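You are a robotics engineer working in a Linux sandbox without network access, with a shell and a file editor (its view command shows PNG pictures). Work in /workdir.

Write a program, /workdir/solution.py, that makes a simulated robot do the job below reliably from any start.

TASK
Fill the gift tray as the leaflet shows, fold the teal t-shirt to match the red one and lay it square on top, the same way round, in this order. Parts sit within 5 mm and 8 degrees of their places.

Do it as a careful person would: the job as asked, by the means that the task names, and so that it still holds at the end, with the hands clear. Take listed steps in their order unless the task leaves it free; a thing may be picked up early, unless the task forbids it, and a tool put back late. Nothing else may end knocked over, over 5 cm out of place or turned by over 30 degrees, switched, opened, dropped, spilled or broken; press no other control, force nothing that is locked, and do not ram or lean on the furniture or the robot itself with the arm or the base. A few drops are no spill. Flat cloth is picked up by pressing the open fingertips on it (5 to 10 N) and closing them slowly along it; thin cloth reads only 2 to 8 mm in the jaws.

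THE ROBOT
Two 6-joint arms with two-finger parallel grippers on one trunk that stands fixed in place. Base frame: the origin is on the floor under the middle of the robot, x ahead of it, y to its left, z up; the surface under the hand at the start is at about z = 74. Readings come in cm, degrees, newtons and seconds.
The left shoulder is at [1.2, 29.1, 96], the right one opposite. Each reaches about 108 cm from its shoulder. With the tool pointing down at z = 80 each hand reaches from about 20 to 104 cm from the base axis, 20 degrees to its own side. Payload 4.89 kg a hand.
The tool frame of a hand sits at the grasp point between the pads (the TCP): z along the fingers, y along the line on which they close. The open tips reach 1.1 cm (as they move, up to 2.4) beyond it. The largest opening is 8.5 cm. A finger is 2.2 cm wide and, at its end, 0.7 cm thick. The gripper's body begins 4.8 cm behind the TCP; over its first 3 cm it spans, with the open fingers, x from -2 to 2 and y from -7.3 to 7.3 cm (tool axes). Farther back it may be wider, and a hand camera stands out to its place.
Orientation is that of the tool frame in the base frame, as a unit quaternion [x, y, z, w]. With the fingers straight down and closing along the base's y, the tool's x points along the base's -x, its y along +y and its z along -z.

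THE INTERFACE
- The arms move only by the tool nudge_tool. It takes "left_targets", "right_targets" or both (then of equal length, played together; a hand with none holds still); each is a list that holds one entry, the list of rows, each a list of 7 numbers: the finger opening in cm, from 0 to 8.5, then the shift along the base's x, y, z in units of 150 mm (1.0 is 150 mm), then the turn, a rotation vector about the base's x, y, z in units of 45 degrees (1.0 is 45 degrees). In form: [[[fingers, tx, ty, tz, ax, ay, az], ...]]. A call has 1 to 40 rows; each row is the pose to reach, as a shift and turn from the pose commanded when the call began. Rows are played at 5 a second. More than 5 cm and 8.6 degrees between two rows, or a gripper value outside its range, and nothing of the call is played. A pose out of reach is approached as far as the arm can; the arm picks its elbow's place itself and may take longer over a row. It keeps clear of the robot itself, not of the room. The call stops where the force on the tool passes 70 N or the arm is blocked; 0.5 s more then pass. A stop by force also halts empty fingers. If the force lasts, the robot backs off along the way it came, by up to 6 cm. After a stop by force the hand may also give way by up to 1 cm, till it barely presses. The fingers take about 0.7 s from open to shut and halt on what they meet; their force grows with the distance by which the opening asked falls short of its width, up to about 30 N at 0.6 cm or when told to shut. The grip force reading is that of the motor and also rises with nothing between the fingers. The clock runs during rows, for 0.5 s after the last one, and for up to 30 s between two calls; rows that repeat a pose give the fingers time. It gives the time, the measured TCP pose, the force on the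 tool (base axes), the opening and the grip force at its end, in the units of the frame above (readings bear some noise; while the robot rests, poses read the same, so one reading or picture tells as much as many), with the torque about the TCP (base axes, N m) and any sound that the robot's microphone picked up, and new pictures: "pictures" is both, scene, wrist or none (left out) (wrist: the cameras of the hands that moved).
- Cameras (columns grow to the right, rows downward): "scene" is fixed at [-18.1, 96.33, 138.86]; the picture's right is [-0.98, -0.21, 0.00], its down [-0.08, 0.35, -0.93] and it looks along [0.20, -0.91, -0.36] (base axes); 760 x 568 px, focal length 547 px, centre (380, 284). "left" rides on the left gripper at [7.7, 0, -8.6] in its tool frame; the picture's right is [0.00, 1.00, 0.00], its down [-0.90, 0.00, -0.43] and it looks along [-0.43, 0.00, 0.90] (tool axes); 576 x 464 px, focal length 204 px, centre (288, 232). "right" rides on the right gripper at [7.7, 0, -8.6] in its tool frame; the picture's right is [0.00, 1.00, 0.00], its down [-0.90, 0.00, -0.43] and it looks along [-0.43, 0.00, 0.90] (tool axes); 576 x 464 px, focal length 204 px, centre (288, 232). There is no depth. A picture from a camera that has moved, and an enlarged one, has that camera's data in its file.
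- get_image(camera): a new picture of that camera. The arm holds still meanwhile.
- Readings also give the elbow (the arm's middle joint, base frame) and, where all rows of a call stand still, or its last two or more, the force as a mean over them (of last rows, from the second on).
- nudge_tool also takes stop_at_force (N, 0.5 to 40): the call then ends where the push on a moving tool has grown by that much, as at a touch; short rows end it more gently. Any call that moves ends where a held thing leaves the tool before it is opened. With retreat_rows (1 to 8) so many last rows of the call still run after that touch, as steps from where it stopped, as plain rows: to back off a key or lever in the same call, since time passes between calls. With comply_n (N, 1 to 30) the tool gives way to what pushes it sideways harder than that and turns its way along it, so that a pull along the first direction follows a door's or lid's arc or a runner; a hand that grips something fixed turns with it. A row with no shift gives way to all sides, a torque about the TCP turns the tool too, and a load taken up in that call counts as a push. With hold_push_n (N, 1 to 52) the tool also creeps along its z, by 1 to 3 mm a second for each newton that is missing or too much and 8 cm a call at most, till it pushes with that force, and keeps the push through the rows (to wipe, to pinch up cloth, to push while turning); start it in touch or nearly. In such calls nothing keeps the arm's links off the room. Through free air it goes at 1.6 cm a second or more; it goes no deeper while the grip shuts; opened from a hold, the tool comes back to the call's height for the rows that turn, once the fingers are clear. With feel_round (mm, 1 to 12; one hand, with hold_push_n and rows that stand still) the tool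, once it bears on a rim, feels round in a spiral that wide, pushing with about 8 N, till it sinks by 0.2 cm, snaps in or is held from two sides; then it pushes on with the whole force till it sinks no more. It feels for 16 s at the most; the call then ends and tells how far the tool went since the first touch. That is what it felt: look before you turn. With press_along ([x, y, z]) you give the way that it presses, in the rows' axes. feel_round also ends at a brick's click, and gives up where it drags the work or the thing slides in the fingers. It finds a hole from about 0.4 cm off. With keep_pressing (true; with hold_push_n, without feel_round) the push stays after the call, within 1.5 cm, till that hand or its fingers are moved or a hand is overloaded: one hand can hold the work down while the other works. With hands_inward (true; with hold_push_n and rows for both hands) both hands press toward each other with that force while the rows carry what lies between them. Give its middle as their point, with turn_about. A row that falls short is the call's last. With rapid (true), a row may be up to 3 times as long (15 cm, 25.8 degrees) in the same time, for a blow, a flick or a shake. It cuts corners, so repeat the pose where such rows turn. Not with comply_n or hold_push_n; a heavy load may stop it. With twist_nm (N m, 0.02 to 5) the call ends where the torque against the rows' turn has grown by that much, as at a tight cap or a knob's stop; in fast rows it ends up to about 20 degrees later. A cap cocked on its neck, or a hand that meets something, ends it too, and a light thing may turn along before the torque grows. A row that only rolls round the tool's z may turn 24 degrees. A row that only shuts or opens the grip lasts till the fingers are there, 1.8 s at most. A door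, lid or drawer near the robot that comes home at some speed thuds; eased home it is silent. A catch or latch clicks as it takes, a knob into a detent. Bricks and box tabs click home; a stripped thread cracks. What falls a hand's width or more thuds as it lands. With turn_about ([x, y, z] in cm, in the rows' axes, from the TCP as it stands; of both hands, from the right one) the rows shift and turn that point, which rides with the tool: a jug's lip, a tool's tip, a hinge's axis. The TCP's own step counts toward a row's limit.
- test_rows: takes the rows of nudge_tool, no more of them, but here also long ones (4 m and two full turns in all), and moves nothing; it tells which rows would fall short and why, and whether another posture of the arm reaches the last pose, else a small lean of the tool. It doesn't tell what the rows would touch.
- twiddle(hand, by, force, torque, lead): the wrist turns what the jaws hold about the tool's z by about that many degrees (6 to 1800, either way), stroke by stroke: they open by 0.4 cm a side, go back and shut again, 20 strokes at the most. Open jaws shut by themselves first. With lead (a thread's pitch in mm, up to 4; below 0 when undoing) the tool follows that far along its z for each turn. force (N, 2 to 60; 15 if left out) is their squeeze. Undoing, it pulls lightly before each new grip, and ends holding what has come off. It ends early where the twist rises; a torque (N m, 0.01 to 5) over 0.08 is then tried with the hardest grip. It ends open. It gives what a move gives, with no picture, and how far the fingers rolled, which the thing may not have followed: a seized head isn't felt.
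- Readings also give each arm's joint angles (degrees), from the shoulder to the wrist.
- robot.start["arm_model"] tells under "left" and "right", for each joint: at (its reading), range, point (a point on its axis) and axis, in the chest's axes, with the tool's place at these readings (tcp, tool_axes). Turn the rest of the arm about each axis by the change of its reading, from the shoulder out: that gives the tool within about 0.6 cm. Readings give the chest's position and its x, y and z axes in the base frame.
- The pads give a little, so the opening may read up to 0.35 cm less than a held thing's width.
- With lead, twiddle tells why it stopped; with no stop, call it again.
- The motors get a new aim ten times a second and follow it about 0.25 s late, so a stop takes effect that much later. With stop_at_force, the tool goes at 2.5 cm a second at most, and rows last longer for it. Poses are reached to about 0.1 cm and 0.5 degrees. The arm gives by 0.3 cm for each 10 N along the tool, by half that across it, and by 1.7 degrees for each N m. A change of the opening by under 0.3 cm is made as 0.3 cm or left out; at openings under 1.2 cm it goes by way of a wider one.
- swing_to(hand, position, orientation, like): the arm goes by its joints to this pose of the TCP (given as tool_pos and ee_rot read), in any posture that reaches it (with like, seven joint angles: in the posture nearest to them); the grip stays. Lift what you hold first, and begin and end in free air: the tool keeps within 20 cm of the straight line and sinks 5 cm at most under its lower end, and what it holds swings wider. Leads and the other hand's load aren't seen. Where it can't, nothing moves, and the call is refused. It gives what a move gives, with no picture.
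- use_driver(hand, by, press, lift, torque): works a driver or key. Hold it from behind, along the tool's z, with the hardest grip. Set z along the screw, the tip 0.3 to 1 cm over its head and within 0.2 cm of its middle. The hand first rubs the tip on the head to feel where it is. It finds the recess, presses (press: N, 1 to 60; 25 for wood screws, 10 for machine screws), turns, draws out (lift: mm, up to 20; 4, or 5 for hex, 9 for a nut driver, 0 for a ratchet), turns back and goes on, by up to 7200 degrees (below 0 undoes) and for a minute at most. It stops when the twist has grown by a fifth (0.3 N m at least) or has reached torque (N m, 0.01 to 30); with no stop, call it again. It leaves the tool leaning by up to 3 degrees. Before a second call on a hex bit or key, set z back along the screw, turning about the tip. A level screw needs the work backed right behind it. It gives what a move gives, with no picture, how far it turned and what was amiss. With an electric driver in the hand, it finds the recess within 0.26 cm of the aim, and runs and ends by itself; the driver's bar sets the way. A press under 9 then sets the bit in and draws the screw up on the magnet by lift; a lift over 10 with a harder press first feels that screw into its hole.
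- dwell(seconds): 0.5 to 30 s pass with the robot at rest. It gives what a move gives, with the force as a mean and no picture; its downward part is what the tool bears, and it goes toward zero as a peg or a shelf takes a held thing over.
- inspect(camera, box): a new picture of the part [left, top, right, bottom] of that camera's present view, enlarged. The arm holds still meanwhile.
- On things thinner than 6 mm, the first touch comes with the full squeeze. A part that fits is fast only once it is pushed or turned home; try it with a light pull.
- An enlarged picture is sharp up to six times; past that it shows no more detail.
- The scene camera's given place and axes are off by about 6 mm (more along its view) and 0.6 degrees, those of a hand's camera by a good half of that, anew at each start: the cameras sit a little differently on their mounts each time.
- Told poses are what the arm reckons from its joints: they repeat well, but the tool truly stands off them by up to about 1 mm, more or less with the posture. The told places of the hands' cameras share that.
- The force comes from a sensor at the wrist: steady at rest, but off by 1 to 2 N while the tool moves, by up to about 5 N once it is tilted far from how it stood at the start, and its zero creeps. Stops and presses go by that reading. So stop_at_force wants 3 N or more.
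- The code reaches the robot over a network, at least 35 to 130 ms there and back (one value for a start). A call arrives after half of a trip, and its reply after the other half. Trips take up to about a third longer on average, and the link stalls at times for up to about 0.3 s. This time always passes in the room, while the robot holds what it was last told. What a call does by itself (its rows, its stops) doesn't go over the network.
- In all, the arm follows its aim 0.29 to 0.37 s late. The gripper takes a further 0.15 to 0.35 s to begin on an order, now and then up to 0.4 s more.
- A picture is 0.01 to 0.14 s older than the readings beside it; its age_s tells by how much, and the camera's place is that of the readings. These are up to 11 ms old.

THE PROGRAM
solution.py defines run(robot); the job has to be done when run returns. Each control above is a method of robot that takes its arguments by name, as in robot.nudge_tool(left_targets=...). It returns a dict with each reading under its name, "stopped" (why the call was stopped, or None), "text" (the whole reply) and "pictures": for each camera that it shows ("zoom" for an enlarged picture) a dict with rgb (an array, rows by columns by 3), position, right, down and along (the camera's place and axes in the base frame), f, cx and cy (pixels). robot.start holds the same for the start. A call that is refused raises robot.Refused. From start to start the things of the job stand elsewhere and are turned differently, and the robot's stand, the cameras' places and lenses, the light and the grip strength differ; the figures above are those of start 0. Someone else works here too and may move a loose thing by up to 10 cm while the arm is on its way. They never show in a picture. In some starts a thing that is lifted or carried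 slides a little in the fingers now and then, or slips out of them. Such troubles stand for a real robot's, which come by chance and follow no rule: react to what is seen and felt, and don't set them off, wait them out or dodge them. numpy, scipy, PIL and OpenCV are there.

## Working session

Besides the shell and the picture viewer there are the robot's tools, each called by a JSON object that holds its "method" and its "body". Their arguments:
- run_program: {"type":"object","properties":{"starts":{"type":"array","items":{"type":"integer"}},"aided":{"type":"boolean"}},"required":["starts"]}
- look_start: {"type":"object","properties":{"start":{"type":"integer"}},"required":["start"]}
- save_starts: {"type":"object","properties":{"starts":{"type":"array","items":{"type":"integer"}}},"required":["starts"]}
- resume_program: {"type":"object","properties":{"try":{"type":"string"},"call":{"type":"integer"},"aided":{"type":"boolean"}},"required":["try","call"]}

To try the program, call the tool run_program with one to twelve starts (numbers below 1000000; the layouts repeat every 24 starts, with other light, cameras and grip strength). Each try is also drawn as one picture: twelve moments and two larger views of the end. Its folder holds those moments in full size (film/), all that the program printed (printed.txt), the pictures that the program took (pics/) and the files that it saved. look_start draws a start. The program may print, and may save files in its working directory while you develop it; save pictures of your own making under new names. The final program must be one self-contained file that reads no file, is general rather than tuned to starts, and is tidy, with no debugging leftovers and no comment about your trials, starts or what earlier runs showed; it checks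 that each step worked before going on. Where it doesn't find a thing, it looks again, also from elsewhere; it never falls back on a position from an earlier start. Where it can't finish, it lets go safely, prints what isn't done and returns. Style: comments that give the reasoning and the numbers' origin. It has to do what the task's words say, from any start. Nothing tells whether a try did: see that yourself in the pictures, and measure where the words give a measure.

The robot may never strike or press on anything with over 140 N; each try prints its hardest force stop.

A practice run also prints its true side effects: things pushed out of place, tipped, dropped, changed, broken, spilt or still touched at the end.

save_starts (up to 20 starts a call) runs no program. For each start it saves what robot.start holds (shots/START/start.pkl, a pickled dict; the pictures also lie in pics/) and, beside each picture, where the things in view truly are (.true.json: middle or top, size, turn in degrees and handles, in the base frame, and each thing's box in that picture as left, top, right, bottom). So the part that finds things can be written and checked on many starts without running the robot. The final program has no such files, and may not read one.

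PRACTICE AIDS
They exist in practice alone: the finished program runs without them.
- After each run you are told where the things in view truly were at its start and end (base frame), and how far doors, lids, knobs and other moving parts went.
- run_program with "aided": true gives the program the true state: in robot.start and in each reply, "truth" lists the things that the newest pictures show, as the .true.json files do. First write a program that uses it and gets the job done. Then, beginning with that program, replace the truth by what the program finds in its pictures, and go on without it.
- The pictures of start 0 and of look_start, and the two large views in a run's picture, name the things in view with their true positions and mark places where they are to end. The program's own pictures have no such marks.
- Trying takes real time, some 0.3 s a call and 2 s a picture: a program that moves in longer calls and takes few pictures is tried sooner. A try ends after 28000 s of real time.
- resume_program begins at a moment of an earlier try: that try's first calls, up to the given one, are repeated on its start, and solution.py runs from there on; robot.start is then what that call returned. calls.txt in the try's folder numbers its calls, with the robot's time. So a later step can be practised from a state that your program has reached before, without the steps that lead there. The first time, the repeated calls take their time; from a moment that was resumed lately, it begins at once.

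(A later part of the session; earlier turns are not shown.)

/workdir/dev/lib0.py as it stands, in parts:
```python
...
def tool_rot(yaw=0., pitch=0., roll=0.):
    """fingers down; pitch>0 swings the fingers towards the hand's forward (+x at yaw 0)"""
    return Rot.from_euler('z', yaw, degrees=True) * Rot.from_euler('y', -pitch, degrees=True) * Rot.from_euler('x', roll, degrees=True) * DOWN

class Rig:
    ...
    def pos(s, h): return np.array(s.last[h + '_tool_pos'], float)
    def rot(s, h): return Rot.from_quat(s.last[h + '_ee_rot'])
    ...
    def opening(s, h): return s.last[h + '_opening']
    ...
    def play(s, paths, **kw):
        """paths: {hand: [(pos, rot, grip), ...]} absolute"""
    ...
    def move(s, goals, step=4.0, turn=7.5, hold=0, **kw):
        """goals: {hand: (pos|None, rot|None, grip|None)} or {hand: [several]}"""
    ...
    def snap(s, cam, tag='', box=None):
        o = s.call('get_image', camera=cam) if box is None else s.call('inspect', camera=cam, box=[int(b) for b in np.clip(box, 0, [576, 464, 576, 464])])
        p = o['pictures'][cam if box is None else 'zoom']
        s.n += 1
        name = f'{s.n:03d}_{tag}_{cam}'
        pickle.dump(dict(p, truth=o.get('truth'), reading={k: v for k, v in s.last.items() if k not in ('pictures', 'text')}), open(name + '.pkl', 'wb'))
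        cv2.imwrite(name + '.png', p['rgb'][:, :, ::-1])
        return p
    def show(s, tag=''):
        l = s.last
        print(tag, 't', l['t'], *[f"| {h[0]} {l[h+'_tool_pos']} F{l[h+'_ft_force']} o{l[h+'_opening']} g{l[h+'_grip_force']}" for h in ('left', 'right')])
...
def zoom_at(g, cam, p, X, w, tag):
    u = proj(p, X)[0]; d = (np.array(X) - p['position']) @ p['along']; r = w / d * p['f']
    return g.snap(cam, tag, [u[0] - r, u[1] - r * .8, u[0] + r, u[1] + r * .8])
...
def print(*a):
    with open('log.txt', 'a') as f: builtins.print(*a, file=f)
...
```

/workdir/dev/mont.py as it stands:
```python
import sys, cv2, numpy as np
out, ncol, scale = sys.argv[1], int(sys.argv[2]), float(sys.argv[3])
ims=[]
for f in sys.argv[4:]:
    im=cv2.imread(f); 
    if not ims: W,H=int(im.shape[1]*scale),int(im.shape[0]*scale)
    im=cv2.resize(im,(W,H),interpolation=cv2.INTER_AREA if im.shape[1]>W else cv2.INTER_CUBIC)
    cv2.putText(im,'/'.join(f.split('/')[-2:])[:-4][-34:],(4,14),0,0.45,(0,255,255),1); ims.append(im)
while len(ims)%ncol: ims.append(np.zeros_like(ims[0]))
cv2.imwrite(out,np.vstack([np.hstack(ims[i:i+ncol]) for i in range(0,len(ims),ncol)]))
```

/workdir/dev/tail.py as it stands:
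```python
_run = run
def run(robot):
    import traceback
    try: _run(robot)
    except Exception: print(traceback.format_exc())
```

{"method": "run_program", "body": {"starts": [2,7,11,13,16], "aided": true}}

```text
start 2: the program ran to its end; ended at 125 s after 97 calls; force stops 0; side effects: none; picture: runs/010_start2/film.png
truly, at the start (base frame, cm): gift bracelet middle [74.1, -38.7, 74.9], turned -117.0 degrees; coiled leather strap middle [83.9, -35.2, 75.1], turned -152.0 degrees; gift bracelet middle [75.9, -18.5, 74.9], turned -95.0 degrees; coin purse middle [69.1, -9.2, 74.9], turned 160.0 degrees; coin purse middle [78.3, -10.3, 74.9], turned 98.0 degrees; teal t-shirt middle [96.0, -22.2, 77.0], its own corners (two of the hem, then the upper outer ends) [[92.4, -21.9, 74.1], [92.0, -16.0, 74.2], [91.0, -20.1, 76.3], [99.4, -21.4, 74.1]], the middle of its top edge [97.9, -15.3, 74.3], 21% lying open; card gift tray middle [88.5, -58.0, 76.2], turned -90.0 degrees; folded red t-shirt middle [94.0, -57.9, 75.4], turned -90.0 degrees
truly, at the end (base frame, cm): gift bracelet middle [77.4, -49.3, 78.5], turned -117.0 degrees; coiled leather strap middle [77.3, -57.9, 78.7], turned -90.0 degrees; gift bracelet middle [77.5, -66.6, 78.5], turned -95.0 degrees; coin purse middle [72.0, -53.4, 78.5], turned -90.0 degrees; coin purse middle [72.0, -62.7, 78.5], turned -90.0 degrees; teal t-shirt middle [96.0, -22.2, 77.0], its own corners (two of the hem, then the upper outer ends) [[92.4, -21.9, 74.1], [92.0, -16.0, 74.2], [91.0, -20.1, 76.3], [99.4, -21.4, 74.1]], the middle of its top edge [97.9, -15.3, 74.3], 21% lying open; card gift tray middle [88.5, -58.0, 76.2], turned -90.0 degrees; folded red t-shirt middle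 [94.0, -57.9, 75.4], turned -90.0 degrees; ribbon reel middle [94.0, -84.0, 75.2], turned -90.0 degrees; ribbon reel middle [101.2, -84.0, 75.2], turned -90.0 degrees; leaflet middle [119.9, -57.0, 87.3], turned -90.0 degrees; ribbon reel middle [97.0, -90.6, 75.2], turned -90.0 degrees; ribbon reel middle [108.4, -84.0, 75.2], turned -90.0 degrees; ribbon reel middle [104.2, -90.6, 75.2], turned -90.0 degrees

start 7: the program ran to its end; ended at 130 s after 97 calls; force stops 0; side effects: none; picture: runs/010_start7/film.png
truly, at the start (base frame, cm): gift bracelet middle [92.1, -37.5, 74.9], turned 128.0 degrees; coiled leather strap middle [80.5, -38.9, 75.1], turned -102.0 degrees; gift bracelet middle [77.7, -1.4, 74.9], turned 54.0 degrees; coin purse middle [69.5, -20.4, 74.9], turned -95.0 degrees; coin purse middle [78.0, -28.0, 74.9], turned -67.0 degrees; teal t-shirt middle [97.8, -23.4, 77.0], its own corners (two of the hem, then the upper outer ends) [[94.3, -22.5, 74.1], [94.7, -16.6, 74.2], [93.2, -20.5, 76.3], [101.2, -23.1, 74.1]], the middle of its top edge [100.7, -16.8, 74.3], 21% lying open; card gift tray middle [88.5, -58.0, 76.2], turned -90.0 degrees
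truly, at the end (base frame, cm): gift bracelet middle [77.3, -49.4, 78.5], turned 129.0 degrees; coiled leather strap middle [77.4, -57.9, 78.7], turned -89.0 degrees; gift bracelet middle [77.2, -66.7, 78.5], turned 54.0 degrees; coin purse middle [71.8, -53.5, 78.5], turned -90.0 degrees; coin purse middle [81.6, -23.3, 74.9], turned -67.0 degrees; teal t-shirt middle [97.8, -23.4, 77.0], its own corners (two of the hem, then the upper outer ends) [[94.3, -22.5, 74.1], [94.7, -16.6, 74.2], [93.2, -20.5, 76.3], [101.2, -23.1, 74.1]], the middle of its top edge [100.7, -16.8, 74.3], 21% lying open; card gift tray middle [88.4, -58.1, 76.2], turned -90.0 degrees; folded red t-shirt middle [93.8, -58.0, 75.4], turned -91.0 degrees; ribbon reel middle [94.0, -84.0, 75.2], turned -90.0 degrees; ribbon reel middle [101.2, -84.0, 75.2], turned -90.0 degrees; leaflet middle [119.3, -57.7, 87.3], turned -91.0 degrees; ribbon reel middle [97.0, -90.6, 75.2], turned -90.0 degrees; ribbon reel middle [108.4, -84.0, 75.2], turned -90.0 degrees; ribbon reel middle [104.2, -90.6, 75.2], turned -90.0 degrees

start 11: the program ran to its end; ended at 123 s after 97 calls; force stops 0; side effects: none; picture: runs/010_start11/film.png
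truly, at the start (base frame, cm): gift bracelet middle [69.6, -39.3, 74.9], turned -120.0 degrees; coiled leather strap middle [84.1, -38.3, 75.1], turned 81.0 degrees; gift bracelet middle [69.7, -21.1, 74.9], turned 31.0 degrees; coin purse middle [72.2, -30.8, 74.9], turned -33.0 degrees; coin purse middle [72.4, -12.5, 74.9], turned -104.0 degrees; teal t-shirt middle [93.8, -19.5, 77.0], its own corners (two of the hem, then the upper outer ends) [[90.1, -19.2, 74.1], [89.6, -13.3, 74.2], [88.7, -17.4, 76.3], [97.1, -18.7, 74.1]], the middle of its top edge [95.5, -12.5, 74.3], 21% lying open
truly, at the end (base frame, cm): gift bracelet middle [72.3, -49.4, 78.5], turned -119.0 degrees; coiled leather strap middle [72.5, -57.9, 78.7], turned -90.0 degrees; gift bracelet middle [72.4, -66.6, 78.5], turned 31.0 degrees; coin purse middle [67.0, -53.4, 78.5], turned -90.0 degrees; coin purse middle [67.0, -62.7, 78.5], turned -90.0 degrees; teal t-shirt middle [93.8, -19.5, 77.0], its own corners (two of the hem, then the upper outer ends) [[90.1, -19.2, 74.1], [89.6, -13.3, 74.2], [88.7, -17.4, 76.3], [97.1, -18.7, 74.1]], the middle of its top edge [95.5, -12.5, 74.3], 21% lying open; card gift tray middle [83.5, -58.0, 76.2], turned -90.0 degrees; folded red t-shirt middle [89.0, -57.9, 75.4], turned -90.0 degrees; ribbon reel middle [89.0, -84.0, 75.2], turned -90.0 degrees; ribbon reel middle [96.2, -84.0, 75.2], turned -90.0 degrees; leaflet middle [114.9, -57.0, 87.3], turned -90.0 degrees; ribbon reel middle [92.0, -90.6, 75.2], turned -90.0 degrees; ribbon reel middle [103.4, -84.0, 75.2], turned -90.0 degrees; ribbon reel middle [99.2, -90.6, 75.2], turned -90.0 degrees

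start 13: the program ran to its end; ended at 131 s after 97 calls; force stops 0; side effects: none; picture: runs/010_start13/film.png
truly, at the start (base frame, cm): gift bracelet middle [68.4, -38.4, 74.9], turned -146.0 degrees; coiled leather strap middle [81.8, -40.4, 75.1], turned 147.0 degrees; gift bracelet middle [66.6, -29.4, 74.9], turned -6.0 degrees; coin purse middle [74.5, -30.0, 74.9], turned 97.0 degrees; coin purse middle [66.3, -15.4, 74.9], turned -39.0 degrees; teal t-shirt middle [93.2, -23.6, 77.0], its own corners (two of the hem, then the upper outer ends) [[89.9, -22.0, 74.1], [91.6, -16.4, 74.2], [89.3, -19.8, 76.3], [96.6, -24.0, 74.1]], the middle of its top edge [97.4, -17.7, 74.3], 21% lying open; card gift tray middle [83.5, -58.0, 76.2], turned -90.0 degrees; folded red t-shirt middle [88.9, -57.9, 75.4], turned -90.0 degrees
truly, at the end (base frame, cm): gift bracelet middle [72.4, -49.3, 78.5], turned -145.0 degrees; coiled leather strap middle [72.4, -57.9, 78.7], turned -90.0 degrees; gift bracelet middle [72.4, -66.6, 78.5], turned -17.0 degrees; coin purse middle [67.0, -53.4, 78.5], turned -90.0 degrees; coin purse middle [67.0, -62.7, 78.5], turned -90.0 degrees; teal t-shirt middle [93.2, -23.6, 77.0], its own corners (two of the hem, then the upper outer ends) [[89.9, -22.0, 74.1], [91.6, -16.4, 74.2], [89.3, -19.8, 76.3], [96.6, -24.0, 74.1]], the middle of its top edge [97.4, -17.7, 74.3], 21% lying open; card gift tray middle [83.5, -58.0, 76.2], turned -90.0 degrees; folded red t-shirt middle [88.9, -57.9, 75.4], turned -90.0 degrees; ribbon reel middle [89.0, -84.0, 75.2], turned -90.0 degrees; ribbon reel middle [96.2, -84.0, 75.2], turned -90.0 degrees; leaflet middle [114.8, -57.0, 87.3], turned -90.0 degrees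; ribbon reel middle [92.0, -90.6, 75.2], turned -90.0 degrees; ribbon reel middle [103.4, -84.0, 75.2], turned -90.0 degrees; ribbon reel middle [99.2, -90.6, 75.2], turned -90.0 degrees

start 16: the program ran to its end; ended at 125 s after 97 calls; force stops 0; side effects: none; picture: runs/010_start16/film.png
truly, at the start (base frame, cm): gift bracelet middle [65.6, -36.0, 74.9], turned 95.0 degrees; coiled leather strap middle [86.1, -38.3, 75.1], turned -67.0 degrees; gift bracelet middle [78.0, -1.5, 74.9], turned -169.0 degrees; coin purse middle [74.7, -39.7, 74.9], turned 171.0 degrees; coin purse middle [72.2, -26.5, 74.9], turned 29.0 degrees; teal t-shirt middle [92.5, -19.9, 77.0], its own corners (two of the hem, then the upper outer ends) [[89.4, -17.9, 74.1], [91.7, -12.5, 74.2], [89.0, -15.7, 76.3], [95.9, -20.7, 74.1]], the middle of its top edge [97.3, -14.5, 74.3], 21% lying open; card gift tray middle [83.5, -58.0, 76.2], turned -90.0 degrees
truly, at the end (base frame, cm): gift bracelet middle [72.2, -49.4, 78.5], turned 96.0 degrees; coiled leather strap middle [72.2, -58.0, 78.7], turned -90.0 degrees; gift bracelet middle [72.1, -66.7, 78.5], turned -165.0 degrees; coin purse middle [66.6, -53.3, 78.5], turned -90.0 degrees; coin purse middle [72.4, -26.4, 74.9], turned 29.0 degrees; teal t-shirt middle [92.5, -19.9, 77.0], its own corners (two of the hem, then the upper outer ends) [[89.4, -17.9, 74.1], [91.7, -12.5, 74.2], [89.0, -15.7, 76.3], [95.9, -20.7, 74.1]], the middle of its top edge [97.3, -14.5, 74.3], 21% lying open; card gift tray middle [83.2, -58.1, 76.2], turned -90.0 degrees; folded red t-shirt middle [88.6, -58.0, 75.4], turned -91.0 degrees; ribbon reel middle [89.0, -84.0, 75.2], turned -90.0 degrees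; ribbon reel middle [96.2, -84.0, 75.2], turned -90.0 degrees; leaflet middle [114.8, -57.0, 87.3], turned -90.0 degrees; ribbon reel middle [92.0, -90.6, 75.2], turned -90.0 degrees; ribbon reel middle [103.4, -84.0, 75.2], turned -90.0 degrees; ribbon reel middle [99.2, -90.6, 75.2], turned -90.0 degrees
```

```bash
cd /workdir; for s in 2 7 16; do echo == $s; grep -v "^\[{\|changed by as much" runs/010_start$s/log.txt | sed 's/| l.*| r//' | cut -c1-150 | egrep -v "^above|^moved \[0. 0. 0.\]|^down" ; done; grep real runs/010_start*/log.txt; ls -l --time-style=full-iso runs/010_start*/001*.png | cut -c30-
```

```text
== 2
shut t 31.2  [74.12, -38.7, 76.87] F[0.5, 0.2, 0.7] o5.14 g25.9
set zg 76.86 t 37.1  [77.38, -49.32, 80.46] F[0.2, 0.6, 0.8] o5.14 g26.4
shut t 48.5  [83.9, -35.29, 76.92] F[0.4, 0.2, 0.7] o4.79 g25.5
set zg 76.92 t 55.5  [77.43, -58.02, 80.55] F[0.7, 0.4, 1.0] o4.79 g25.3
shut t 67.3  [75.84, -18.49, 76.9] F[-0.1, 0.4, 0.5] o5.28 g38.7
set zg 76.86 t 75.3  [77.37, -66.64, 80.49] F[0.6, 0.4, 1.3] o5.28 g39.2
shut t 88.3  [69.15, -9.21, 77.14] F[0.6, 0.3, 0.2] o3.81 g43.1
set zg 77.13 t 96.2  [71.95, -53.32, 80.75] F[0.7, 0.1, 1.1] o3.81 g42.9
shut t 109.7  [78.23, -10.35, 77.14] F[0.5, 0.5, 0.0] o3.81 g42.2
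set zg 77.13 t 119.1  [71.98, -62.62, 81.0] F[0.8, 0.0, 1.4] o3.81 g43.0
real 231.41736578941345
== 7
shut t 32.2  [92.11, -37.47, 76.89] F[0.1, 0.3, -0.1] o5.24 g26.4
set zg 76.86 t 40.7  [77.35, -49.4, 80.48] F[0.0, 0.0, 0.7] o5.24 g25.4
shut t 52.4  [80.55, -38.87, 76.97] F[0.1, 0.0, 0.2] o5.03 g35.2
set zg 76.92 t 59.0  [77.45, -57.95, 80.57] F[0.3, 0.5, 0.8] o5.03 g34.4
shut t 72.3  [77.69, -1.39, 76.88] F[0.1, -0.1, 0.4] o5.29 g34.8
set zg 76.86 t 81.2  [77.39, -66.66, 80.48] F[0.1, 0.1, 1.1] o5.29 g34.5
shut t 95.6  [69.53, -20.41, 77.08] F[0.0, 0.1, 0.3] o3.81 g34.5
set zg 77.13 t 103.2  [71.89, -53.4, 80.72] F[0.4, -0.2, 1.1] o3.81 g34.8
shut t 116.0  [77.94, -27.96, 77.15] F[0.2, -0.2, 0.0] o2.99 g0.1
set zg 77.13 t 123.6  [71.94, -62.68, 80.5] F[-1.6, 0.4, 1.2] o2.96 g0.0
real 236.10123562812805
== 16
shut t 32.8  [65.62, -36.02, 76.87] F[0.1, 0.2, 0.4] o5.28 g38.0
set zg 76.86 t 38.7  [72.45, -49.37, 80.46] F[0.4, 0.3, 0.8] o5.28 g37.6
shut t 50.0  [86.06, -38.28, 76.86] F[0.0, 0.2, 0.7] o5.15 g38.3
set zg 76.92 t 56.6  [72.44, -57.98, 80.45] F[0.1, 0.0, 1.2] o5.15 g38.6
shut t 69.3  [78.01, -1.44, 76.85] F[-0.1, 0.0, 0.7] o5.12 g36.8
set zg 76.86 t 79.9  [72.43, -66.69, 80.44] F[0.2, 0.0, 1.3] o5.12 g36.8
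shut t 91.4  [74.71, -39.7, 77.14] F[-0.5, 0.2, 0.2] o3.8 g38.0
set zg 77.13 t 98.8  [66.96, -53.41, 80.79] F[0.4, 0.4, 1.4] o3.8 g37.7
shut t 110.8  [72.14, -26.53, 77.12] F[-0.3, 0.1, 0.8] o3.8 g38.5
  stopped: stopped in row 3 (right hand): the held thing left the tool; the commanded pose is now the measured one
set zg 77.13 t 119.5  [66.95, -62.68, 80.52] F[-0.3, 0.0, 0.6] o2.95 g0.0
real 231.2185742855072
runs/010_start11/log.txt:real 231.4237778186798
runs/010_start13/log.txt:real 241.35916471481323
runs/010_start16/log.txt:real 231.2185742855072
runs/010_start2/log.txt:real 231.41736578941345
runs/010_start7/log.txt:real 236.10123562812805
95 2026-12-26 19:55:55.679726189 +0000 runs/010_start11/001_over_right.png
77 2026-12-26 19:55:58.123726292 +0000 runs/010_start13/001_over_right.png
19 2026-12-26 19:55:58.383726303 +0000 runs/010_start16/001_over_right.png
88 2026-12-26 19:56:00.011726371 +0000 runs/010_start2/001_over_right.png
85 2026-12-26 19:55:57.595726269 +0000 runs/010_start7/001_over_right.png
```

```bash
cd /workdir
cd runs; python3 ../dev/mont.py ../tmp/m.png 5 0.55 010_start7/*leafz*.png 010_start7/*_over*.png $(ls 010_start7/*trayz*.png | sed -n '2p;3p') 010_start7/*_parts*.png $(ls 010_start11/*lookz*.png) $(ls 010_start11/*_held*.png | sed -n '1p;2p;5p') $(ls 010_start11/*_pre*.png | sed -n '2p') 010_start11/*donez*.png
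```

```text
(no output)
```

View /workdir/tmp/m.png

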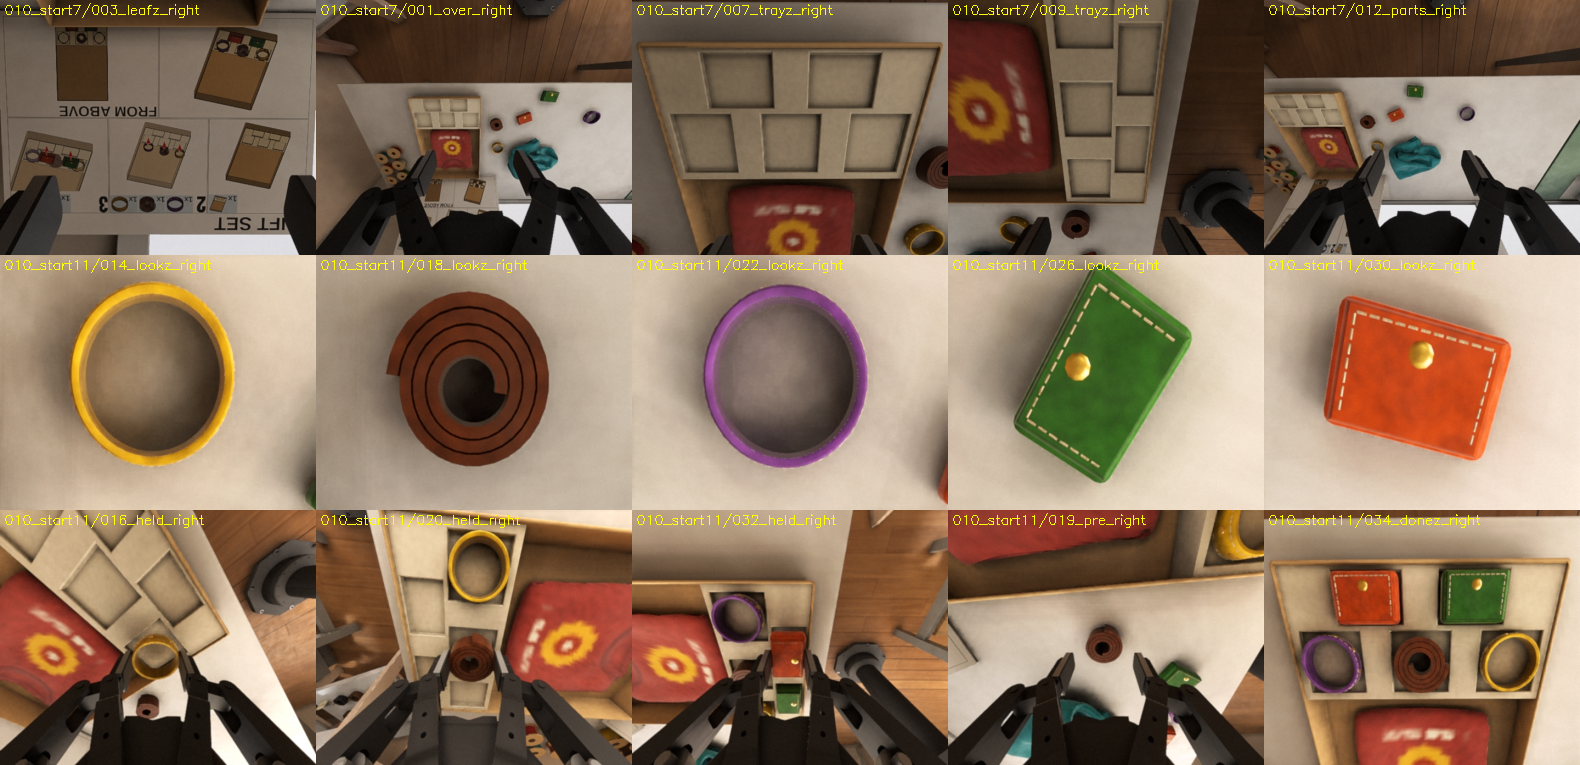

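```bash
cd /workdir; cat > dev/common.py <<'E'
TIP = lambda o: np.interp(o, [0, 2, 4, 6, 8.5], [2.45, 2.48, 2.31, 1.93, 1.16])
def wrap(a): return (a + 180) % 360 - 180
BASE = {'left': np.array([6, 42.]), 'right': np.array([6, -42.])}
SIDE = {'left': 1, 'right': -1}
OTHER = {'left': 'right', 'right': 'left'}
def unit(a): return np.array([np.cos(np.radians(a)), np.sin(np.radians(a))])
def ang(v): return np.degrees(np.arctan2(v[1], v[0]))
def lean(h, p, yaw, tilt):
    """tool with this yaw, leaning outward from its base by tilt"""
    u = unit(ang(np.array(p[:2]) - BASE[h]))
    return Rot.from_rotvec(np.radians(tilt) * np.array([u[1], -u[0], 0])) * tool_rot(yaw)
def hmove(g, h, p, yaw, op, **kw):
    y0 = getattr(g, 'yaw', 0); p0 = g.pos(h)
    o = g.move({h: [((p0 + p) / 2, tool_rot((y0 + yaw) / 2), op), (p, tool_rot(yaw), op)]}, turn=8.4, step=4.8, **kw); g.yaw = yaw
    return o
def shirt(g):
    for t in g.last.get('truth') or []:
        if t['name'] == 'teal t-shirt': return t
def clear_parts(g):
    names = ('gift bracelet', 'coiled leather strap', 'coin purse')
    g.move({'right': ([70, -35, 108], tool_rot(0, 0), None), 'left': ([70, 35, 105], None, None)})
    g.snap('right', 'over')
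    c = np.array([88.5 if g.last['truth'][-1]['centre'][0] > 0 else 0, 0])
    tr = [t for t in g.last['truth'] if t['name'] == 'card gift tray']
    if not tr:
        g.move({'right': ([76, -52, 102], tool_rot(0, 0), None)}); g.snap('right', 'over')
        tr = [t for t in g.last['truth'] if t['name'] == 'card gift tray']
    c = np.array(tr[0]['centre'])
    spots = [(-11.1, 8.65), (-11.1, -8.65), (-11.1, 0), (-16.55, 4.63), (-16.55, -4.63)]
    free = {'gift bracelet': spots[:2], 'coiled leather strap': spots[2:3], 'coin purse': spots[3:]}
    hmove(g, 'right', np.array([72, -18, 104]), 0, 8.5); g.snap('right', 'over')
    for k in range(9):
        left = [t for t in g.last['truth'] if t['name'] in names and t['centre'][2] < 77]
        if not left:
            hmove(g, 'right', np.array([72, -18, 104]), 0, 8.5); g.snap('right', 'over')
            left = [t for t in g.last['truth'] if t['name'] in names and t['centre'][2] < 77]
            if not left: break
        t = left[0]; q = np.array(t['centre']); w = 3.8 if 'purse' in t['name'] else 5.2
        turn = wrap(-90 - t['yaw'] + 90) % 180 - 90 if 'purse' in t['name'] else 0
        if 'purse' in t['name']:
            yaw = (t['yaw'] + 90) % 180 - 90; turn = (90 if yaw > 0 else -90) - yaw
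        else:
            others = np.array([u['centre'][:2] for u in left[1:]] + [[x, c[1] + 10] for x in range(66, 100, 2)])
            yaw = max(np.arange(-90, 90, 10), key=lambda y: min(6, min(np.linalg.norm(others - q[:2] - s * 4 * unit(y + 90), axis=1).min() for s in (1, -1))) - .001 * abs(y))
        zg = 74.8 + TIP(w); dx, dy = free[t['name']][0]
        hmove(g, 'right', np.array([q[0], q[1], 85]), yaw, w + 1.6)
        q2 = min([np.array(u['centre']) for u in g.last['truth'] if u['name'] == t['name']], key=lambda u: np.linalg.norm(u - q))
        if np.linalg.norm(q2 - q) > .3: continue
        g.move({'right': [([q[0], q[1], zg + 1], None, None), ([q[0], q[1], zg], None, None)]}, step=3)
        g.move({'right': (None, None, w - .8)})
        g.move({'right': ([q[0], q[1], zg + 8], None, None)})
        if g.opening('right') > w - .6: hmove(g, 'right', np.array([c[0] + dx, c[1] + dy, zg + 8]), yaw + turn, w - .8)
        if g.opening('right') > w - .6:
            g.move({'right': [([c[0] + dx, c[1] + dy, zg + 4.5], None, None), ([c[0] + dx, c[1] + dy, zg + 3.7], None, None)]}, step=2)
            g.move({'right': (None, None, w + .8)}); free[t['name']].pop(0)
        g.move({'right': (g.pos('right') * [1, 1, 0] + [0, 0, 88], None, None)})
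    return c
def teal(rgb):
    f = cv2.GaussianBlur(rgb, (3, 3), 0).astype(np.float32) + 1
    r, gg, b = f[..., 0], f[..., 1], f[..., 2]
    m = ((gg > 1.45 * r + 3) & (b > 1.2 * r) & (b > .72 * gg) & (b < 1.35 * gg)).astype(np.uint8)
    m = cv2.morphologyEx(m, cv2.MORPH_OPEN, np.ones((2, 2), np.uint8))
    n, lab, st, _ = cv2.connectedComponentsWithStats(m)
    return (lab == 1 + np.argmax(st[1:, 4])).astype(np.uint8) if n > 1 else m
def ground(p, uv, z):
    uv = np.atleast_2d(uv) + .5
    d = p['along'] + (uv[:, :1] - p['cx']) / p['f'] * p['right'] + (uv[:, 1:] - p['cy']) / p['f'] * p['down']
    return p['position'] + d * ((z - p['position'][2]) / np.minimum(d[:, 2], -.05))[:, None]
def variant(robot, starts):
    for k, s in enumerate(starts):
        if np.allclose(robot.start['right_tool_pos'], STARTS[s], atol=.1): return k
E
python3 - <<'E' >> /workdir/dev/common.py
import pickle
print('STARTS =', {s: pickle.load(open(f'/workdir/shots/{s}/start.pkl','rb'))['right_tool_pos'] for s in range(24)})
E
cat > dev/e7.py <<'E'
USE = [0, 4, 9, 12, 13, 15, 19, 21]
def run(robot):
    g = Rig(robot); T = [time.time()]; V = variant(robot, USE)
    def tick(tag):
        T.append(time.time()); g.show(f'{tag} real {T[-1]-T[-2]:.0f}'); t = shirt(g)
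        if t: print('     own', t['own_corners'], 'neck', t['neck'], t['lies_open'], t['top_z'])
    clear_parts(g); tick('parts')
    t = shirt(g); c = np.array(t['centre'][:2]); a = ang(np.array(t['neck'][:2]) - c)
    H = lambda u, v: c + u * unit(a) + v * unit(a + 90)
    def pinch(h, xy, close_dir, op, ztip=74., rows=4, press=.2, also=None):
        az = ang(xy - BASE[h]); yaw = az + (close_dir - 90 - az + 90) % 180 - 90
        tilt = float(np.clip((np.linalg.norm(xy - BASE[h]) - 87) * 2.8, 0, 35)); R = lean(h, xy, yaw, tilt); ax = R.apply([0, 0, 1])
        P = lambda o, dz=0: np.array([xy[0], xy[1], ztip - press + dz + 1.1 * np.sin(np.radians(tilt))]) - ax * TIP(o)
        g.move({h: [(P(op, 8), R, op), (P(op, 1), R, op), (P(op), R, op)]}, step=4.5, turn=8.4); tick('down')
        g.play({h: [(P(o, .02 * (k % 2)), R, o) for k, o in enumerate(np.linspace(op, 0, rows + 1)[1:])] + [(P(0, .03), R, 0), (P(0, .06), R, 0)]}); tick('shut')
        g.snap(h, 'shut')
    first = [((-1.8, 9.2), 0, 5, 74), ((-1.9, 10), 90, 4, 74), ((-1.8, 9.2), 0, 2.5, 74), ((.8, 5.0), 0, 3, 75.6), ((.4, 5.0), 90, 3, 75.6), ((-1, -1), 90, 3, 79), ((11, 2.5), 90, 4, 74.5), ((-1.8, 9.2), 0, 5, 74)][V]
    xy = H(*first[0])
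    g.move({'right': ([min(xy[0] + 2, 88), xy[1], 93], tool_rot(0), 8.5)}); zoom_at(g, 'right', g.snap('right', 'heap'), [c[0], c[1], 76], 15, 'heapz')
    pinch('right', xy, a + first[1], first[2], first[3], rows=4 if V % 2 == 0 else 2)
    h = 'right'
    for rnd in range(2):
        o = OTHER[h]; s = SIDE[h]
        top = np.array([80, -8 * s, 137.]); az = ang(top[:2] - BASE[h])
        up = g.pos(h) * [1, 1, 0] + [-3, 0, 92]
        g.move({h: [(up, None, 0), (top, tool_rot(az, 75), 0)], o: [(g.pos(o) + [-2, -10 * s, 5], None, 8.5), ([70, -45 * s, 108], tool_rot(50 * s, 50), 8.5)]}, step=4.8, turn=8.4); tick('hang')
        if V % 4 >= 2 or rnd == 0 and V == 0:
            R = g.rot(h); g.play({h: [(top + [0, 0, dz], R, 0) for dz in (-12, -12, 0, 0, -12, -12, 0, 0)]}, rapid=True); tick('shake')
        g.snap(o, 'hang')
        end = np.array([80, 30 * s, 98.])
        g.move({h: (end, tool_rot(ang(end[:2] - BASE[h]), 30), 0), o: ([80, -20 * s, 104], tool_rot(0, 0), 8.5)}, step=4.5, turn=8.4); tick('strip')
        p = g.snap(o, 'strip'); m = teal(p['rgb']); P = ground(p, np.argwhere(m)[:, ::-1], 74.3)[:, :2]
        P = P[np.linalg.norm(P - [80, 0], axis=1) < 40]
        tip = P[np.argmax(-s * P[:, 1])]; near = P[np.linalg.norm(P - tip, axis=1) < 4]; d = ang(near.mean(0) - tip)
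        zoom_at(g, o, p, [tip[0], tip[1] + 8 * s, 74], 16, 'tipz'); print('tip', tip, d)
        if V % 2: pinch(o, tip + 1.2 * unit(d), d, 4.5, rows=3)
        else: pinch(o, tip + 2 * unit(d), d + 90, 4.5, rows=4)
        if rnd == 0:
            g.move({h: (None, None, 6)}); tick('release'); h = o
    def stretch(x, z, tilt=45):
        D = np.linalg.norm(g.pos('left') - g.pos('right'))
        g.move({k: ([x, SIDE[k] * D / 2, z], tool_rot(0, tilt), 0) for k in SIDE}, step=4.5, turn=8.4); tick('raised')
        g.move({k: ([x, SIDE[k] * min(D / 2 + 15, 38), z], None, 0) for k in SIDE}, step=1, stop_at_force=3.5); tick('taut')
        return np.linalg.norm(g.pos('left') - g.pos('right'))
    D = stretch(92, 118); g.snap('left', 'taut'); g.snap('right', 'taut'); g.snap('scene', 'taut')
    D -= 1
    if V % 2: g.play({k: [([x, SIDE[k] * D / 2, z], tool_rot(0, 45), 0) for x, z in [(84, 118), (76, 118), (76, 118), (88, 116), (101, 110), (101, 100), (96, 92), (90, 86)]] for k in SIDE}, rapid=True)
    else: g.move({k: ([101, SIDE[k] * D / 2, 108], None, 0) for k in SIDE}, step=4)
    g.move({k: ([66, SIDE[k] * D / 2, 78], tool_rot(0, 20), 0) for k in SIDE}, step=4); tick('laid')
    g.move({k: [(None, None, 5), (g.pos(k) + [-2, 0, 8], None, 5), ([80, SIDE[k] * 18, 108], tool_rot(0, 0), 8.5)] for k in SIDE}); tick('free')
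    for k in SIDE: zoom_at(g, k, g.snap(k, 'end'), [80, 0, 74], 36, 'endz')
    tick('end')
E
cat > dev/mock.py <<'E'
"""dry run: kinematics and argument checks only; pictures come from a start"""
import sys, pickle, json, numpy as np, runpy, os
sys.path.insert(0, '/workdir/dev'); from kin import *
class Mock:
    class Refused(Exception): pass
    def __init__(s, k):
        s.start = pickle.load(open(f'/workdir/shots/{k}/start.pkl', 'rb')); s.s = dict(s.start)
        s.arm = {h: Arm(s.start['arm_model'][h], np.array(s.start['chest position'])) for h in ('left', 'right')}
        s.q = {h: s.arm[h].q0 for h in s.arm}; th = {}
        for c in ('scene', 'left', 'right'):
            for t in json.load(open(f'/workdir/shots/{k}/pics/000_{c}.true.json'))['things']: th[t['name'], tuple(t['centre'])] = t
        s.s['truth'] = s.start['truth'] = [t for t in th.values() if t['name'] in ('teal t-shirt', 'card gift tray')] + [dict(name='card gift tray', centre=[83.5, -58, 76.2])]; s.n = 0
    def nudge_tool(s, rapid=False, **kw):
        s.n += 1; s.s = dict(s.s, stopped=None); ns = set()
        for h in s.arm:
            if h + '_targets' not in kw: continue
            rows = np.array(kw[h + '_targets'][0]); ns.add(len(rows)); assert 1 <= len(rows) <= 40 and rows[:, 0].min() >= 0 and rows[:, 0].max() <= 8.5
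            p0, R0 = np.array(s.s[h + '_tool_pos']), Rot.from_quat(s.s[h + '_ee_rot']); p, R = p0, R0
            for i, r in enumerate(rows):
                p1, R1 = p0 + 15 * r[1:4], Rot.from_rotvec(np.radians(45 * r[4:])) * R0; m = 3 if rapid else 1
                assert np.linalg.norm(p1 - p) <= 5 * m and np.degrees((R1 * R.inv()).magnitude()) <= 8.6 * m, (s.n, h, i, p1 - p)
                p, R = p1, R1; s.q[h], e = s.arm[h].ik(p, R.as_matrix(), s.q[h])
                if e > .1 or s.q[h][2] < 8: print('call', s.n, h, 'row', i, 'short', round(e, 1), p.round(1), s.q[h].round())
            s.s[h + '_tool_pos'] = p.tolist(); s.s[h + '_ee_rot'] = R.as_quat().tolist(); s.s[h + '_opening'] = rows[-1, 0]
        assert len(ns) == 1; s.s['t'] = round(s.s['t'] + .2 * ns.pop() + .6, 1)
        return s.s
    def get_image(s, camera):
        p = dict(s.start['pictures'][camera])
        if camera != 'scene':
            R = Rot.from_quat(s.s[camera + '_ee_rot']); p.update(position=np.array(s.s[camera + '_tool_pos']) + R.apply([7.7, 0, -8.6]), right=R.apply([0, 1, 0]), down=R.apply([-.903, 0, -.43]), along=R.apply([-.43, 0, .903]))
            im = np.full((464, 576, 3), 150, np.uint8); im[120:200, 250:330] = (10, 90, 95); p['rgb'] = im
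        return dict(s.s, pictures={camera: p})
    def inspect(s, camera, box):
        assert 0 <= box[0] < box[2] <= 760 and 0 <= box[1] < box[3] <= 568, box
        o = s.get_image(camera); return dict(o, pictures={'zoom': o['pictures'][camera]})
os.makedirs('/tmp/mock', exist_ok=True); os.chdir('/tmp/mock'); os.system('rm -f *')
for k in map(int, sys.argv[1:]):
    m = Mock(k); runpy.run_path('/workdir/solution.py')['run'](m); print('start', k, 't', m.s['t'], 'calls', m.n)
os.system('grep -A12 Traceback log.txt | head -30')
E
cat dev/lib0.py dev/common.py dev/e7.py dev/tail.py > solution.py; python3 dev/mock.py 0 4 9 12 13 15 19 21 | head -50
```

```text
start 0 t 47.6 calls 21
start 4 t 45.8 calls 20
start 9 t 50.4 calls 22
start 12 t 49.4 calls 22
start 13 t 46.8 calls 20
start 15 t 45.8 calls 20
start 19 t 51.2 calls 22
start 21 t 49.4 calls 22
```

{"method": "run_program", "body": {"starts": [0,4,9,12,13,15,19,21], "aided": true}}

```text
start 0: the program ran to its end; ended at 144 s after 82 calls; force stops 0; side effects: none; picture: runs/011_start0/film.png
truly, at the start (base frame, cm): gift bracelet middle [82.8, -37.7, 74.9], turned 4.0 degrees; coiled leather strap middle [73.6, -28.7, 75.1], turned -12.0 degrees; gift bracelet middle [65.6, -22.0, 74.9], turned 4.0 degrees; coin purse middle [66.9, -12.6, 74.9], turned 79.0 degrees; coin purse middle [66.8, 1.8, 74.9], turned -89.0 degrees; teal t-shirt middle [90.9, -16.9, 77.0], its own corners (two of the hem, then the upper outer ends) [[87.3, -17.2, 74.1], [85.7, -11.6, 74.2], [85.6, -15.7, 76.3], [94.0, -15.4, 74.1]], the middle of its top edge [91.3, -9.7, 74.3], 21% lying open; card gift tray middle [83.5, -58.0, 76.2], turned -90.0 degrees
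truly, at the end (base frame, cm): gift bracelet middle [72.4, -49.4, 78.5], turned 4.0 degrees; coiled leather strap middle [72.3, -58.0, 78.7], turned -12.0 degrees; gift bracelet middle [72.5, -66.7, 78.5], turned 5.0 degrees; coin purse middle [66.9, -53.2, 78.5], turned 90.0 degrees; coin purse middle [67.0, -62.6, 78.5], turned -90.0 degrees; teal t-shirt middle [75.8, -2.7, 74.8], its own corners (two of the hem, then the upper outer ends) [[93.3, -20.6, 74.9], [96.6, 9.5, 74.8], [64.5, 19.2, 74.1], [65.3, -18.2, 74.6]], the middle of its top edge [75.7, -1.4, 74.2], 65% lying open

start 4: the program ran to its end; ended at 145 s after 81 calls; force stops 0; side effects: none; picture: runs/011_start4/film.png
truly, at the start (base frame, cm): gift bracelet middle [68.5, -37.9, 74.9], turned -41.0 degrees; coiled leather strap middle [85.2, -37.1, 75.1], turned 3.0 degrees; gift bracelet middle [70.7, -18.3, 74.9], turned 51.0 degrees; coin purse middle [72.8, -28.2, 74.9], turned -158.0 degrees; coin purse middle [73.7, -2.8, 74.9], turned -17.0 degrees; teal t-shirt middle [92.9, -22.1, 77.0], its own corners (two of the hem, then the upper outer ends) [[89.3, -21.5, 74.1], [89.3, -15.7, 74.2], [88.0, -19.7, 76.3], [96.3, -21.6, 74.1]], the middle of its top edge [95.2, -15.3, 74.3], 21% lying open; card gift tray middle [83.5, -58.0, 76.2], turned -90.0 degrees
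truly, at the end (base frame, cm): gift bracelet middle [72.5, -49.4, 78.5], turned -43.0 degrees; coiled leather strap middle [72.5, -58.0, 78.7], turned 3.0 degrees; gift bracelet middle [72.4, -66.7, 78.5], turned 50.0 degrees; coin purse middle [66.9, -53.3, 78.5], turned -90.0 degrees; coin purse middle [66.9, -62.6, 78.5], turned -90.0 degrees; teal t-shirt middle [70.5, 3.3, 75.3], its own corners (two of the hem, then the upper outer ends) [[70.8, -10.1, 75.9], [63.1, -16.8, 75.2], [85.6, 6.7, 74.3], [69.8, 9.1, 74.1]], the middle of its top edge [72.0, 15.8, 75.6], 40% lying open

start 9: the program ran to its end; ended at 154 s after 83 calls; force stops 0; side effects: none; picture: runs/011_start9/film.png
truly, at the start (base frame, cm): gift bracelet middle [70.7, -19.4, 74.9], turned -133.0 degrees; coiled leather strap middle [65.7, -33.0, 75.1], turned -120.0 degrees; gift bracelet middle [75.2, -3.7, 74.9], turned -166.0 degrees; coin purse middle [74.2, -38.8, 74.9], turned -38.0 degrees; coin purse middle [90.3, -38.9, 74.9], turned -128.0 degrees; teal t-shirt middle [90.4, -22.4, 77.0], its own corners (two of the hem, then the upper outer ends) [[86.8, -21.4, 74.1], [87.5, -15.6, 74.2], [85.8, -19.4, 76.3], [93.8, -22.2, 74.1]], the middle of its top edge [93.4, -15.8, 74.3], 21% lying open; card gift tray middle [83.5, -58.0, 76.2], turned -90.0 degrees; folded red t-shirt middle [89.0, -57.9, 75.4], turned -90.0 degrees
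truly, at the end (base frame, cm): gift bracelet middle [72.5, -49.3, 78.5], turned -135.0 degrees; coiled leather strap middle [72.5, -57.9, 78.7], turned -120.0 degrees; gift bracelet middle [72.4, -66.6, 78.5], turned -165.0 degrees; coin purse middle [67.0, -53.4, 78.5], turned -90.0 degrees; coin purse middle [66.9, -62.6, 78.5], turned -90.0 degrees; teal t-shirt middle [75.5, 2.4, 74.8], its own corners (two of the hem, then the upper outer ends) [[66.9, -19.8, 75.1], [72.6, -5.1, 74.3], [65.6, 25.9, 74.4], [94.0, -10.1, 74.7]], the middle of its top edge [87.6, 14.9, 74.3], 61% lying open

start 12: the program ran to its end; ended at 160 s after 89 calls; force stops 0; side effects: none; picture: runs/011_start12/film.png
truly, at the start (base frame, cm): gift bracelet middle [68.3, -41.3, 74.9], turned -66.0 degrees; coiled leather strap middle [81.7, -42.2, 75.1], turned -167.0 degrees; gift bracelet middle [66.1, -25.2, 74.9], turned -131.0 degrees; coin purse middle [74.3, -28.8, 74.9], turned -99.0 degrees; coin purse middle [73.2, -14.1, 74.9], turned 152.0 degrees; teal t-shirt middle [95.1, -25.4, 77.0], its own corners (two of the hem, then the upper outer ends) [[91.5, -25.1, 74.1], [90.8, -19.3, 74.2], [90.0, -23.4, 76.3], [98.4, -24.5, 74.1]], the middle of its top edge [96.7, -18.3, 74.3], 21% lying open
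truly, at the end (base frame, cm): gift bracelet middle [72.4, -54.3, 78.5], turned -67.0 degrees; coiled leather strap middle [72.6, -63.0, 78.7], turned -164.0 degrees; coin purse middle [66.9, -58.4, 78.5], turned -90.0 degrees; teal t-shirt middle [72.9, 2.5, 74.8], its own corners (two of the hem, then the upper outer ends) [[82.9, -3.0, 74.9], [67.1, -22.2, 74.2], [91.0, -7.4, 74.8], [69.1, 22.5, 76.0]], the middle of its top edge [80.0, 15.6, 74.2], 53% lying open

start 13: the program ran to its end; ended at 136 s after 81 calls; force stops 0; side effects: none; picture: runs/011_start13/film.png
truly, at the start (base frame, cm): gift bracelet middle [68.4, -38.4, 74.9], turned -146.0 degrees; coiled leather strap middle [81.8, -40.4, 75.1], turned 147.0 degrees; gift bracelet middle [66.6, -29.4, 74.9], turned -6.0 degrees; coin purse middle [74.5, -30.0, 74.9], turned 97.0 degrees; coin purse middle [66.3, -15.4, 74.9], turned -39.0 degrees; teal t-shirt middle [93.2, -23.6, 77.0], its own corners (two of the hem, then the upper outer ends) [[89.9, -22.0, 74.1], [91.6, -16.4, 74.2], [89.3, -19.8, 76.3], [96.6, -24.0, 74.1]], the middle of its top edge [97.4, -17.7, 74.3], 21% lying open; card gift tray middle [83.5, -58.0, 76.2], turned -90.0 degrees; folded red t-shirt middle [88.9, -57.9, 75.4], turned -90.0 degrees
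truly, at the end (base frame, cm): gift bracelet middle [72.4, -49.3, 78.5], turned -146.0 degrees; coiled leather strap middle [72.5, -57.9, 78.7], turned 148.0 degrees; gift bracelet middle [72.4, -66.7, 78.5], turned -15.0 degrees; coin purse middle [67.0, -53.4, 78.5], turned 89.0 degrees; coin purse middle [67.0, -62.5, 78.5], turned -90.0 degrees; teal t-shirt middle [72.5, -3.2, 74.9], its own corners (two of the hem, then the upper outer ends) [[66.1, 21.8, 74.2], [85.7, 7.8, 75.1], [71.4, -16.4, 75.4], [89.8, -1.6, 74.9]], the middle of its top edge [71.3, -19.3, 74.2], 50% lying open

start 15: the program ran to its end; ended at 161 s after 86 calls; force stops 0; side effects: none; picture: runs/011_start15/film.png
truly, at the start (base frame, cm): gift bracelet middle [74.0, -37.7, 74.9], turned 4.0 degrees; coiled leather strap middle [82.2, -36.6, 75.1], turned -61.0 degrees; gift bracelet middle [76.9, -28.6, 74.9], turned -179.0 degrees; coin purse middle [67.6, -29.5, 74.9], turned -100.0 degrees; coin purse middle [72.3, -13.2, 74.9], turned -11.0 degrees; teal t-shirt middle [92.3, -21.9, 77.0], its own corners (two of the hem, then the upper outer ends) [[88.6, -22.0, 74.1], [87.5, -16.3, 74.2], [87.0, -20.4, 76.3], [95.5, -20.8, 74.1]], the middle of its top edge [93.2, -14.8, 74.3], 21% lying open; card gift tray middle [83.5, -58.0, 76.2], turned -90.0 degrees; folded red t-shirt middle [88.9, -57.9, 75.4], turned -90.0 degrees
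truly, at the end (base frame, cm): gift bracelet middle [72.4, -49.4, 78.5], turned 3.0 degrees; coiled leather strap middle [72.5, -58.0, 78.7], turned -61.0 degrees; gift bracelet middle [72.3, -66.8, 78.5], turned -179.0 degrees; coin purse middle [67.0, -53.3, 78.5], turned -90.0 degrees; coin purse middle [67.0, -62.6, 78.5], turned -90.0 degrees; teal t-shirt middle [75.1, -3.1, 74.7], its own corners (two of the hem, then the upper outer ends) [[72.1, 15.6, 74.5], [81.8, 20.4, 74.5], [96.3, -8.9, 75.1], [75.8, -18.5, 74.3]], the middle of its top edge [74.3, -22.1, 74.2], 68% lying open

start 19: the program ran to its end; ended at 140 s after 83 calls; force stops 0; side effects: none; picture: runs/011_start19/film.png
truly, at the start (base frame, cm): gift bracelet middle [68.9, -31.8, 74.9], turned -89.0 degrees; coiled leather strap middle [82.5, -33.1, 75.1], turned 115.0 degrees; gift bracelet middle [68.1, -16.7, 74.9], turned -108.0 degrees; coin purse middle [76.9, -25.5, 74.9], turned -176.0 degrees; coin purse middle [69.7, -6.0, 74.9], turned 5.0 degrees; teal t-shirt middle [88.1, -18.3, 77.0], its own corners (two of the hem, then the upper outer ends) [[84.6, -17.2, 74.2], [85.6, -11.4, 74.2], [83.7, -15.1, 76.3], [91.6, -18.3, 74.1]], the middle of its top edge [91.4, -12.0, 74.2], 21% lying open; card gift tray middle [83.5, -53.0, 76.2], turned -90.0 degrees
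truly, at the end (base frame, cm): gift bracelet middle [72.4, -44.3, 78.5], turned -88.0 degrees; coiled leather strap middle [72.3, -53.0, 78.7], turned 116.0 degrees; gift bracelet middle [72.4, -61.7, 78.5], turned -105.0 degrees; coin purse middle [66.9, -48.3, 78.5], turned -90.0 degrees; coin purse middle [67.0, -57.6, 78.5], turned 90.0 degrees; teal t-shirt middle [71.5, -2.9, 75.5], its own corners (two of the hem, then the upper outer ends) [[65.6, 17.8, 74.8], [68.4, 17.6, 77.4], [83.5, -12.8, 74.7], [82.6, -11.7, 74.7]], the middle of its top edge [64.9, -17.6, 74.7], 32% lying open

start 21: the program ran to its end; ended at 141 s after 83 calls; force stops 0; side effects: none; picture: runs/011_start21/film.png
truly, at the start (base frame, cm): gift bracelet middle [64.7, -38.5, 74.9], turned -90.0 degrees; coiled leather strap middle [85.6, -38.9, 75.1], turned 151.0 degrees; gift bracelet middle [68.2, -15.6, 74.9], turned 115.0 degrees; coin purse middle [71.3, -29.7, 74.9], turned 12.0 degrees; coin purse middle [74.5, -5.6, 74.9], turned 160.0 degrees; teal t-shirt middle [93.4, -18.5, 77.0], its own corners (two of the hem, then the upper outer ends) [[90.1, -17.0, 74.1], [91.6, -11.4, 74.2], [89.3, -14.9, 76.3], [96.8, -18.9, 74.1]], the middle of its top edge [97.4, -12.5, 74.3], 21% lying open; card gift tray middle [83.5, -58.0, 76.2], turned -90.0 degrees
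truly, at the end (base frame, cm): gift bracelet middle [72.4, -49.4, 78.5], turned -91.0 degrees; coiled leather strap middle [72.3, -58.0, 78.7], turned 153.0 degrees; gift bracelet middle [72.4, -66.7, 78.5], turned 115.0 degrees; coin purse middle [66.9, -53.4, 78.5], turned 90.0 degrees; coin purse middle [66.8, -62.8, 78.5], turned 90.0 degrees; teal t-shirt middle [75.2, -3.3, 74.5], its own corners (two of the hem, then the upper outer ends) [[66.7, -27.8, 74.2], [80.5, -8.1, 75.6], [62.9, 21.6, 74.7], [96.9, -12.5, 74.4]], the middle of its top edge [86.9, 11.0, 74.2], 72% lying open
```

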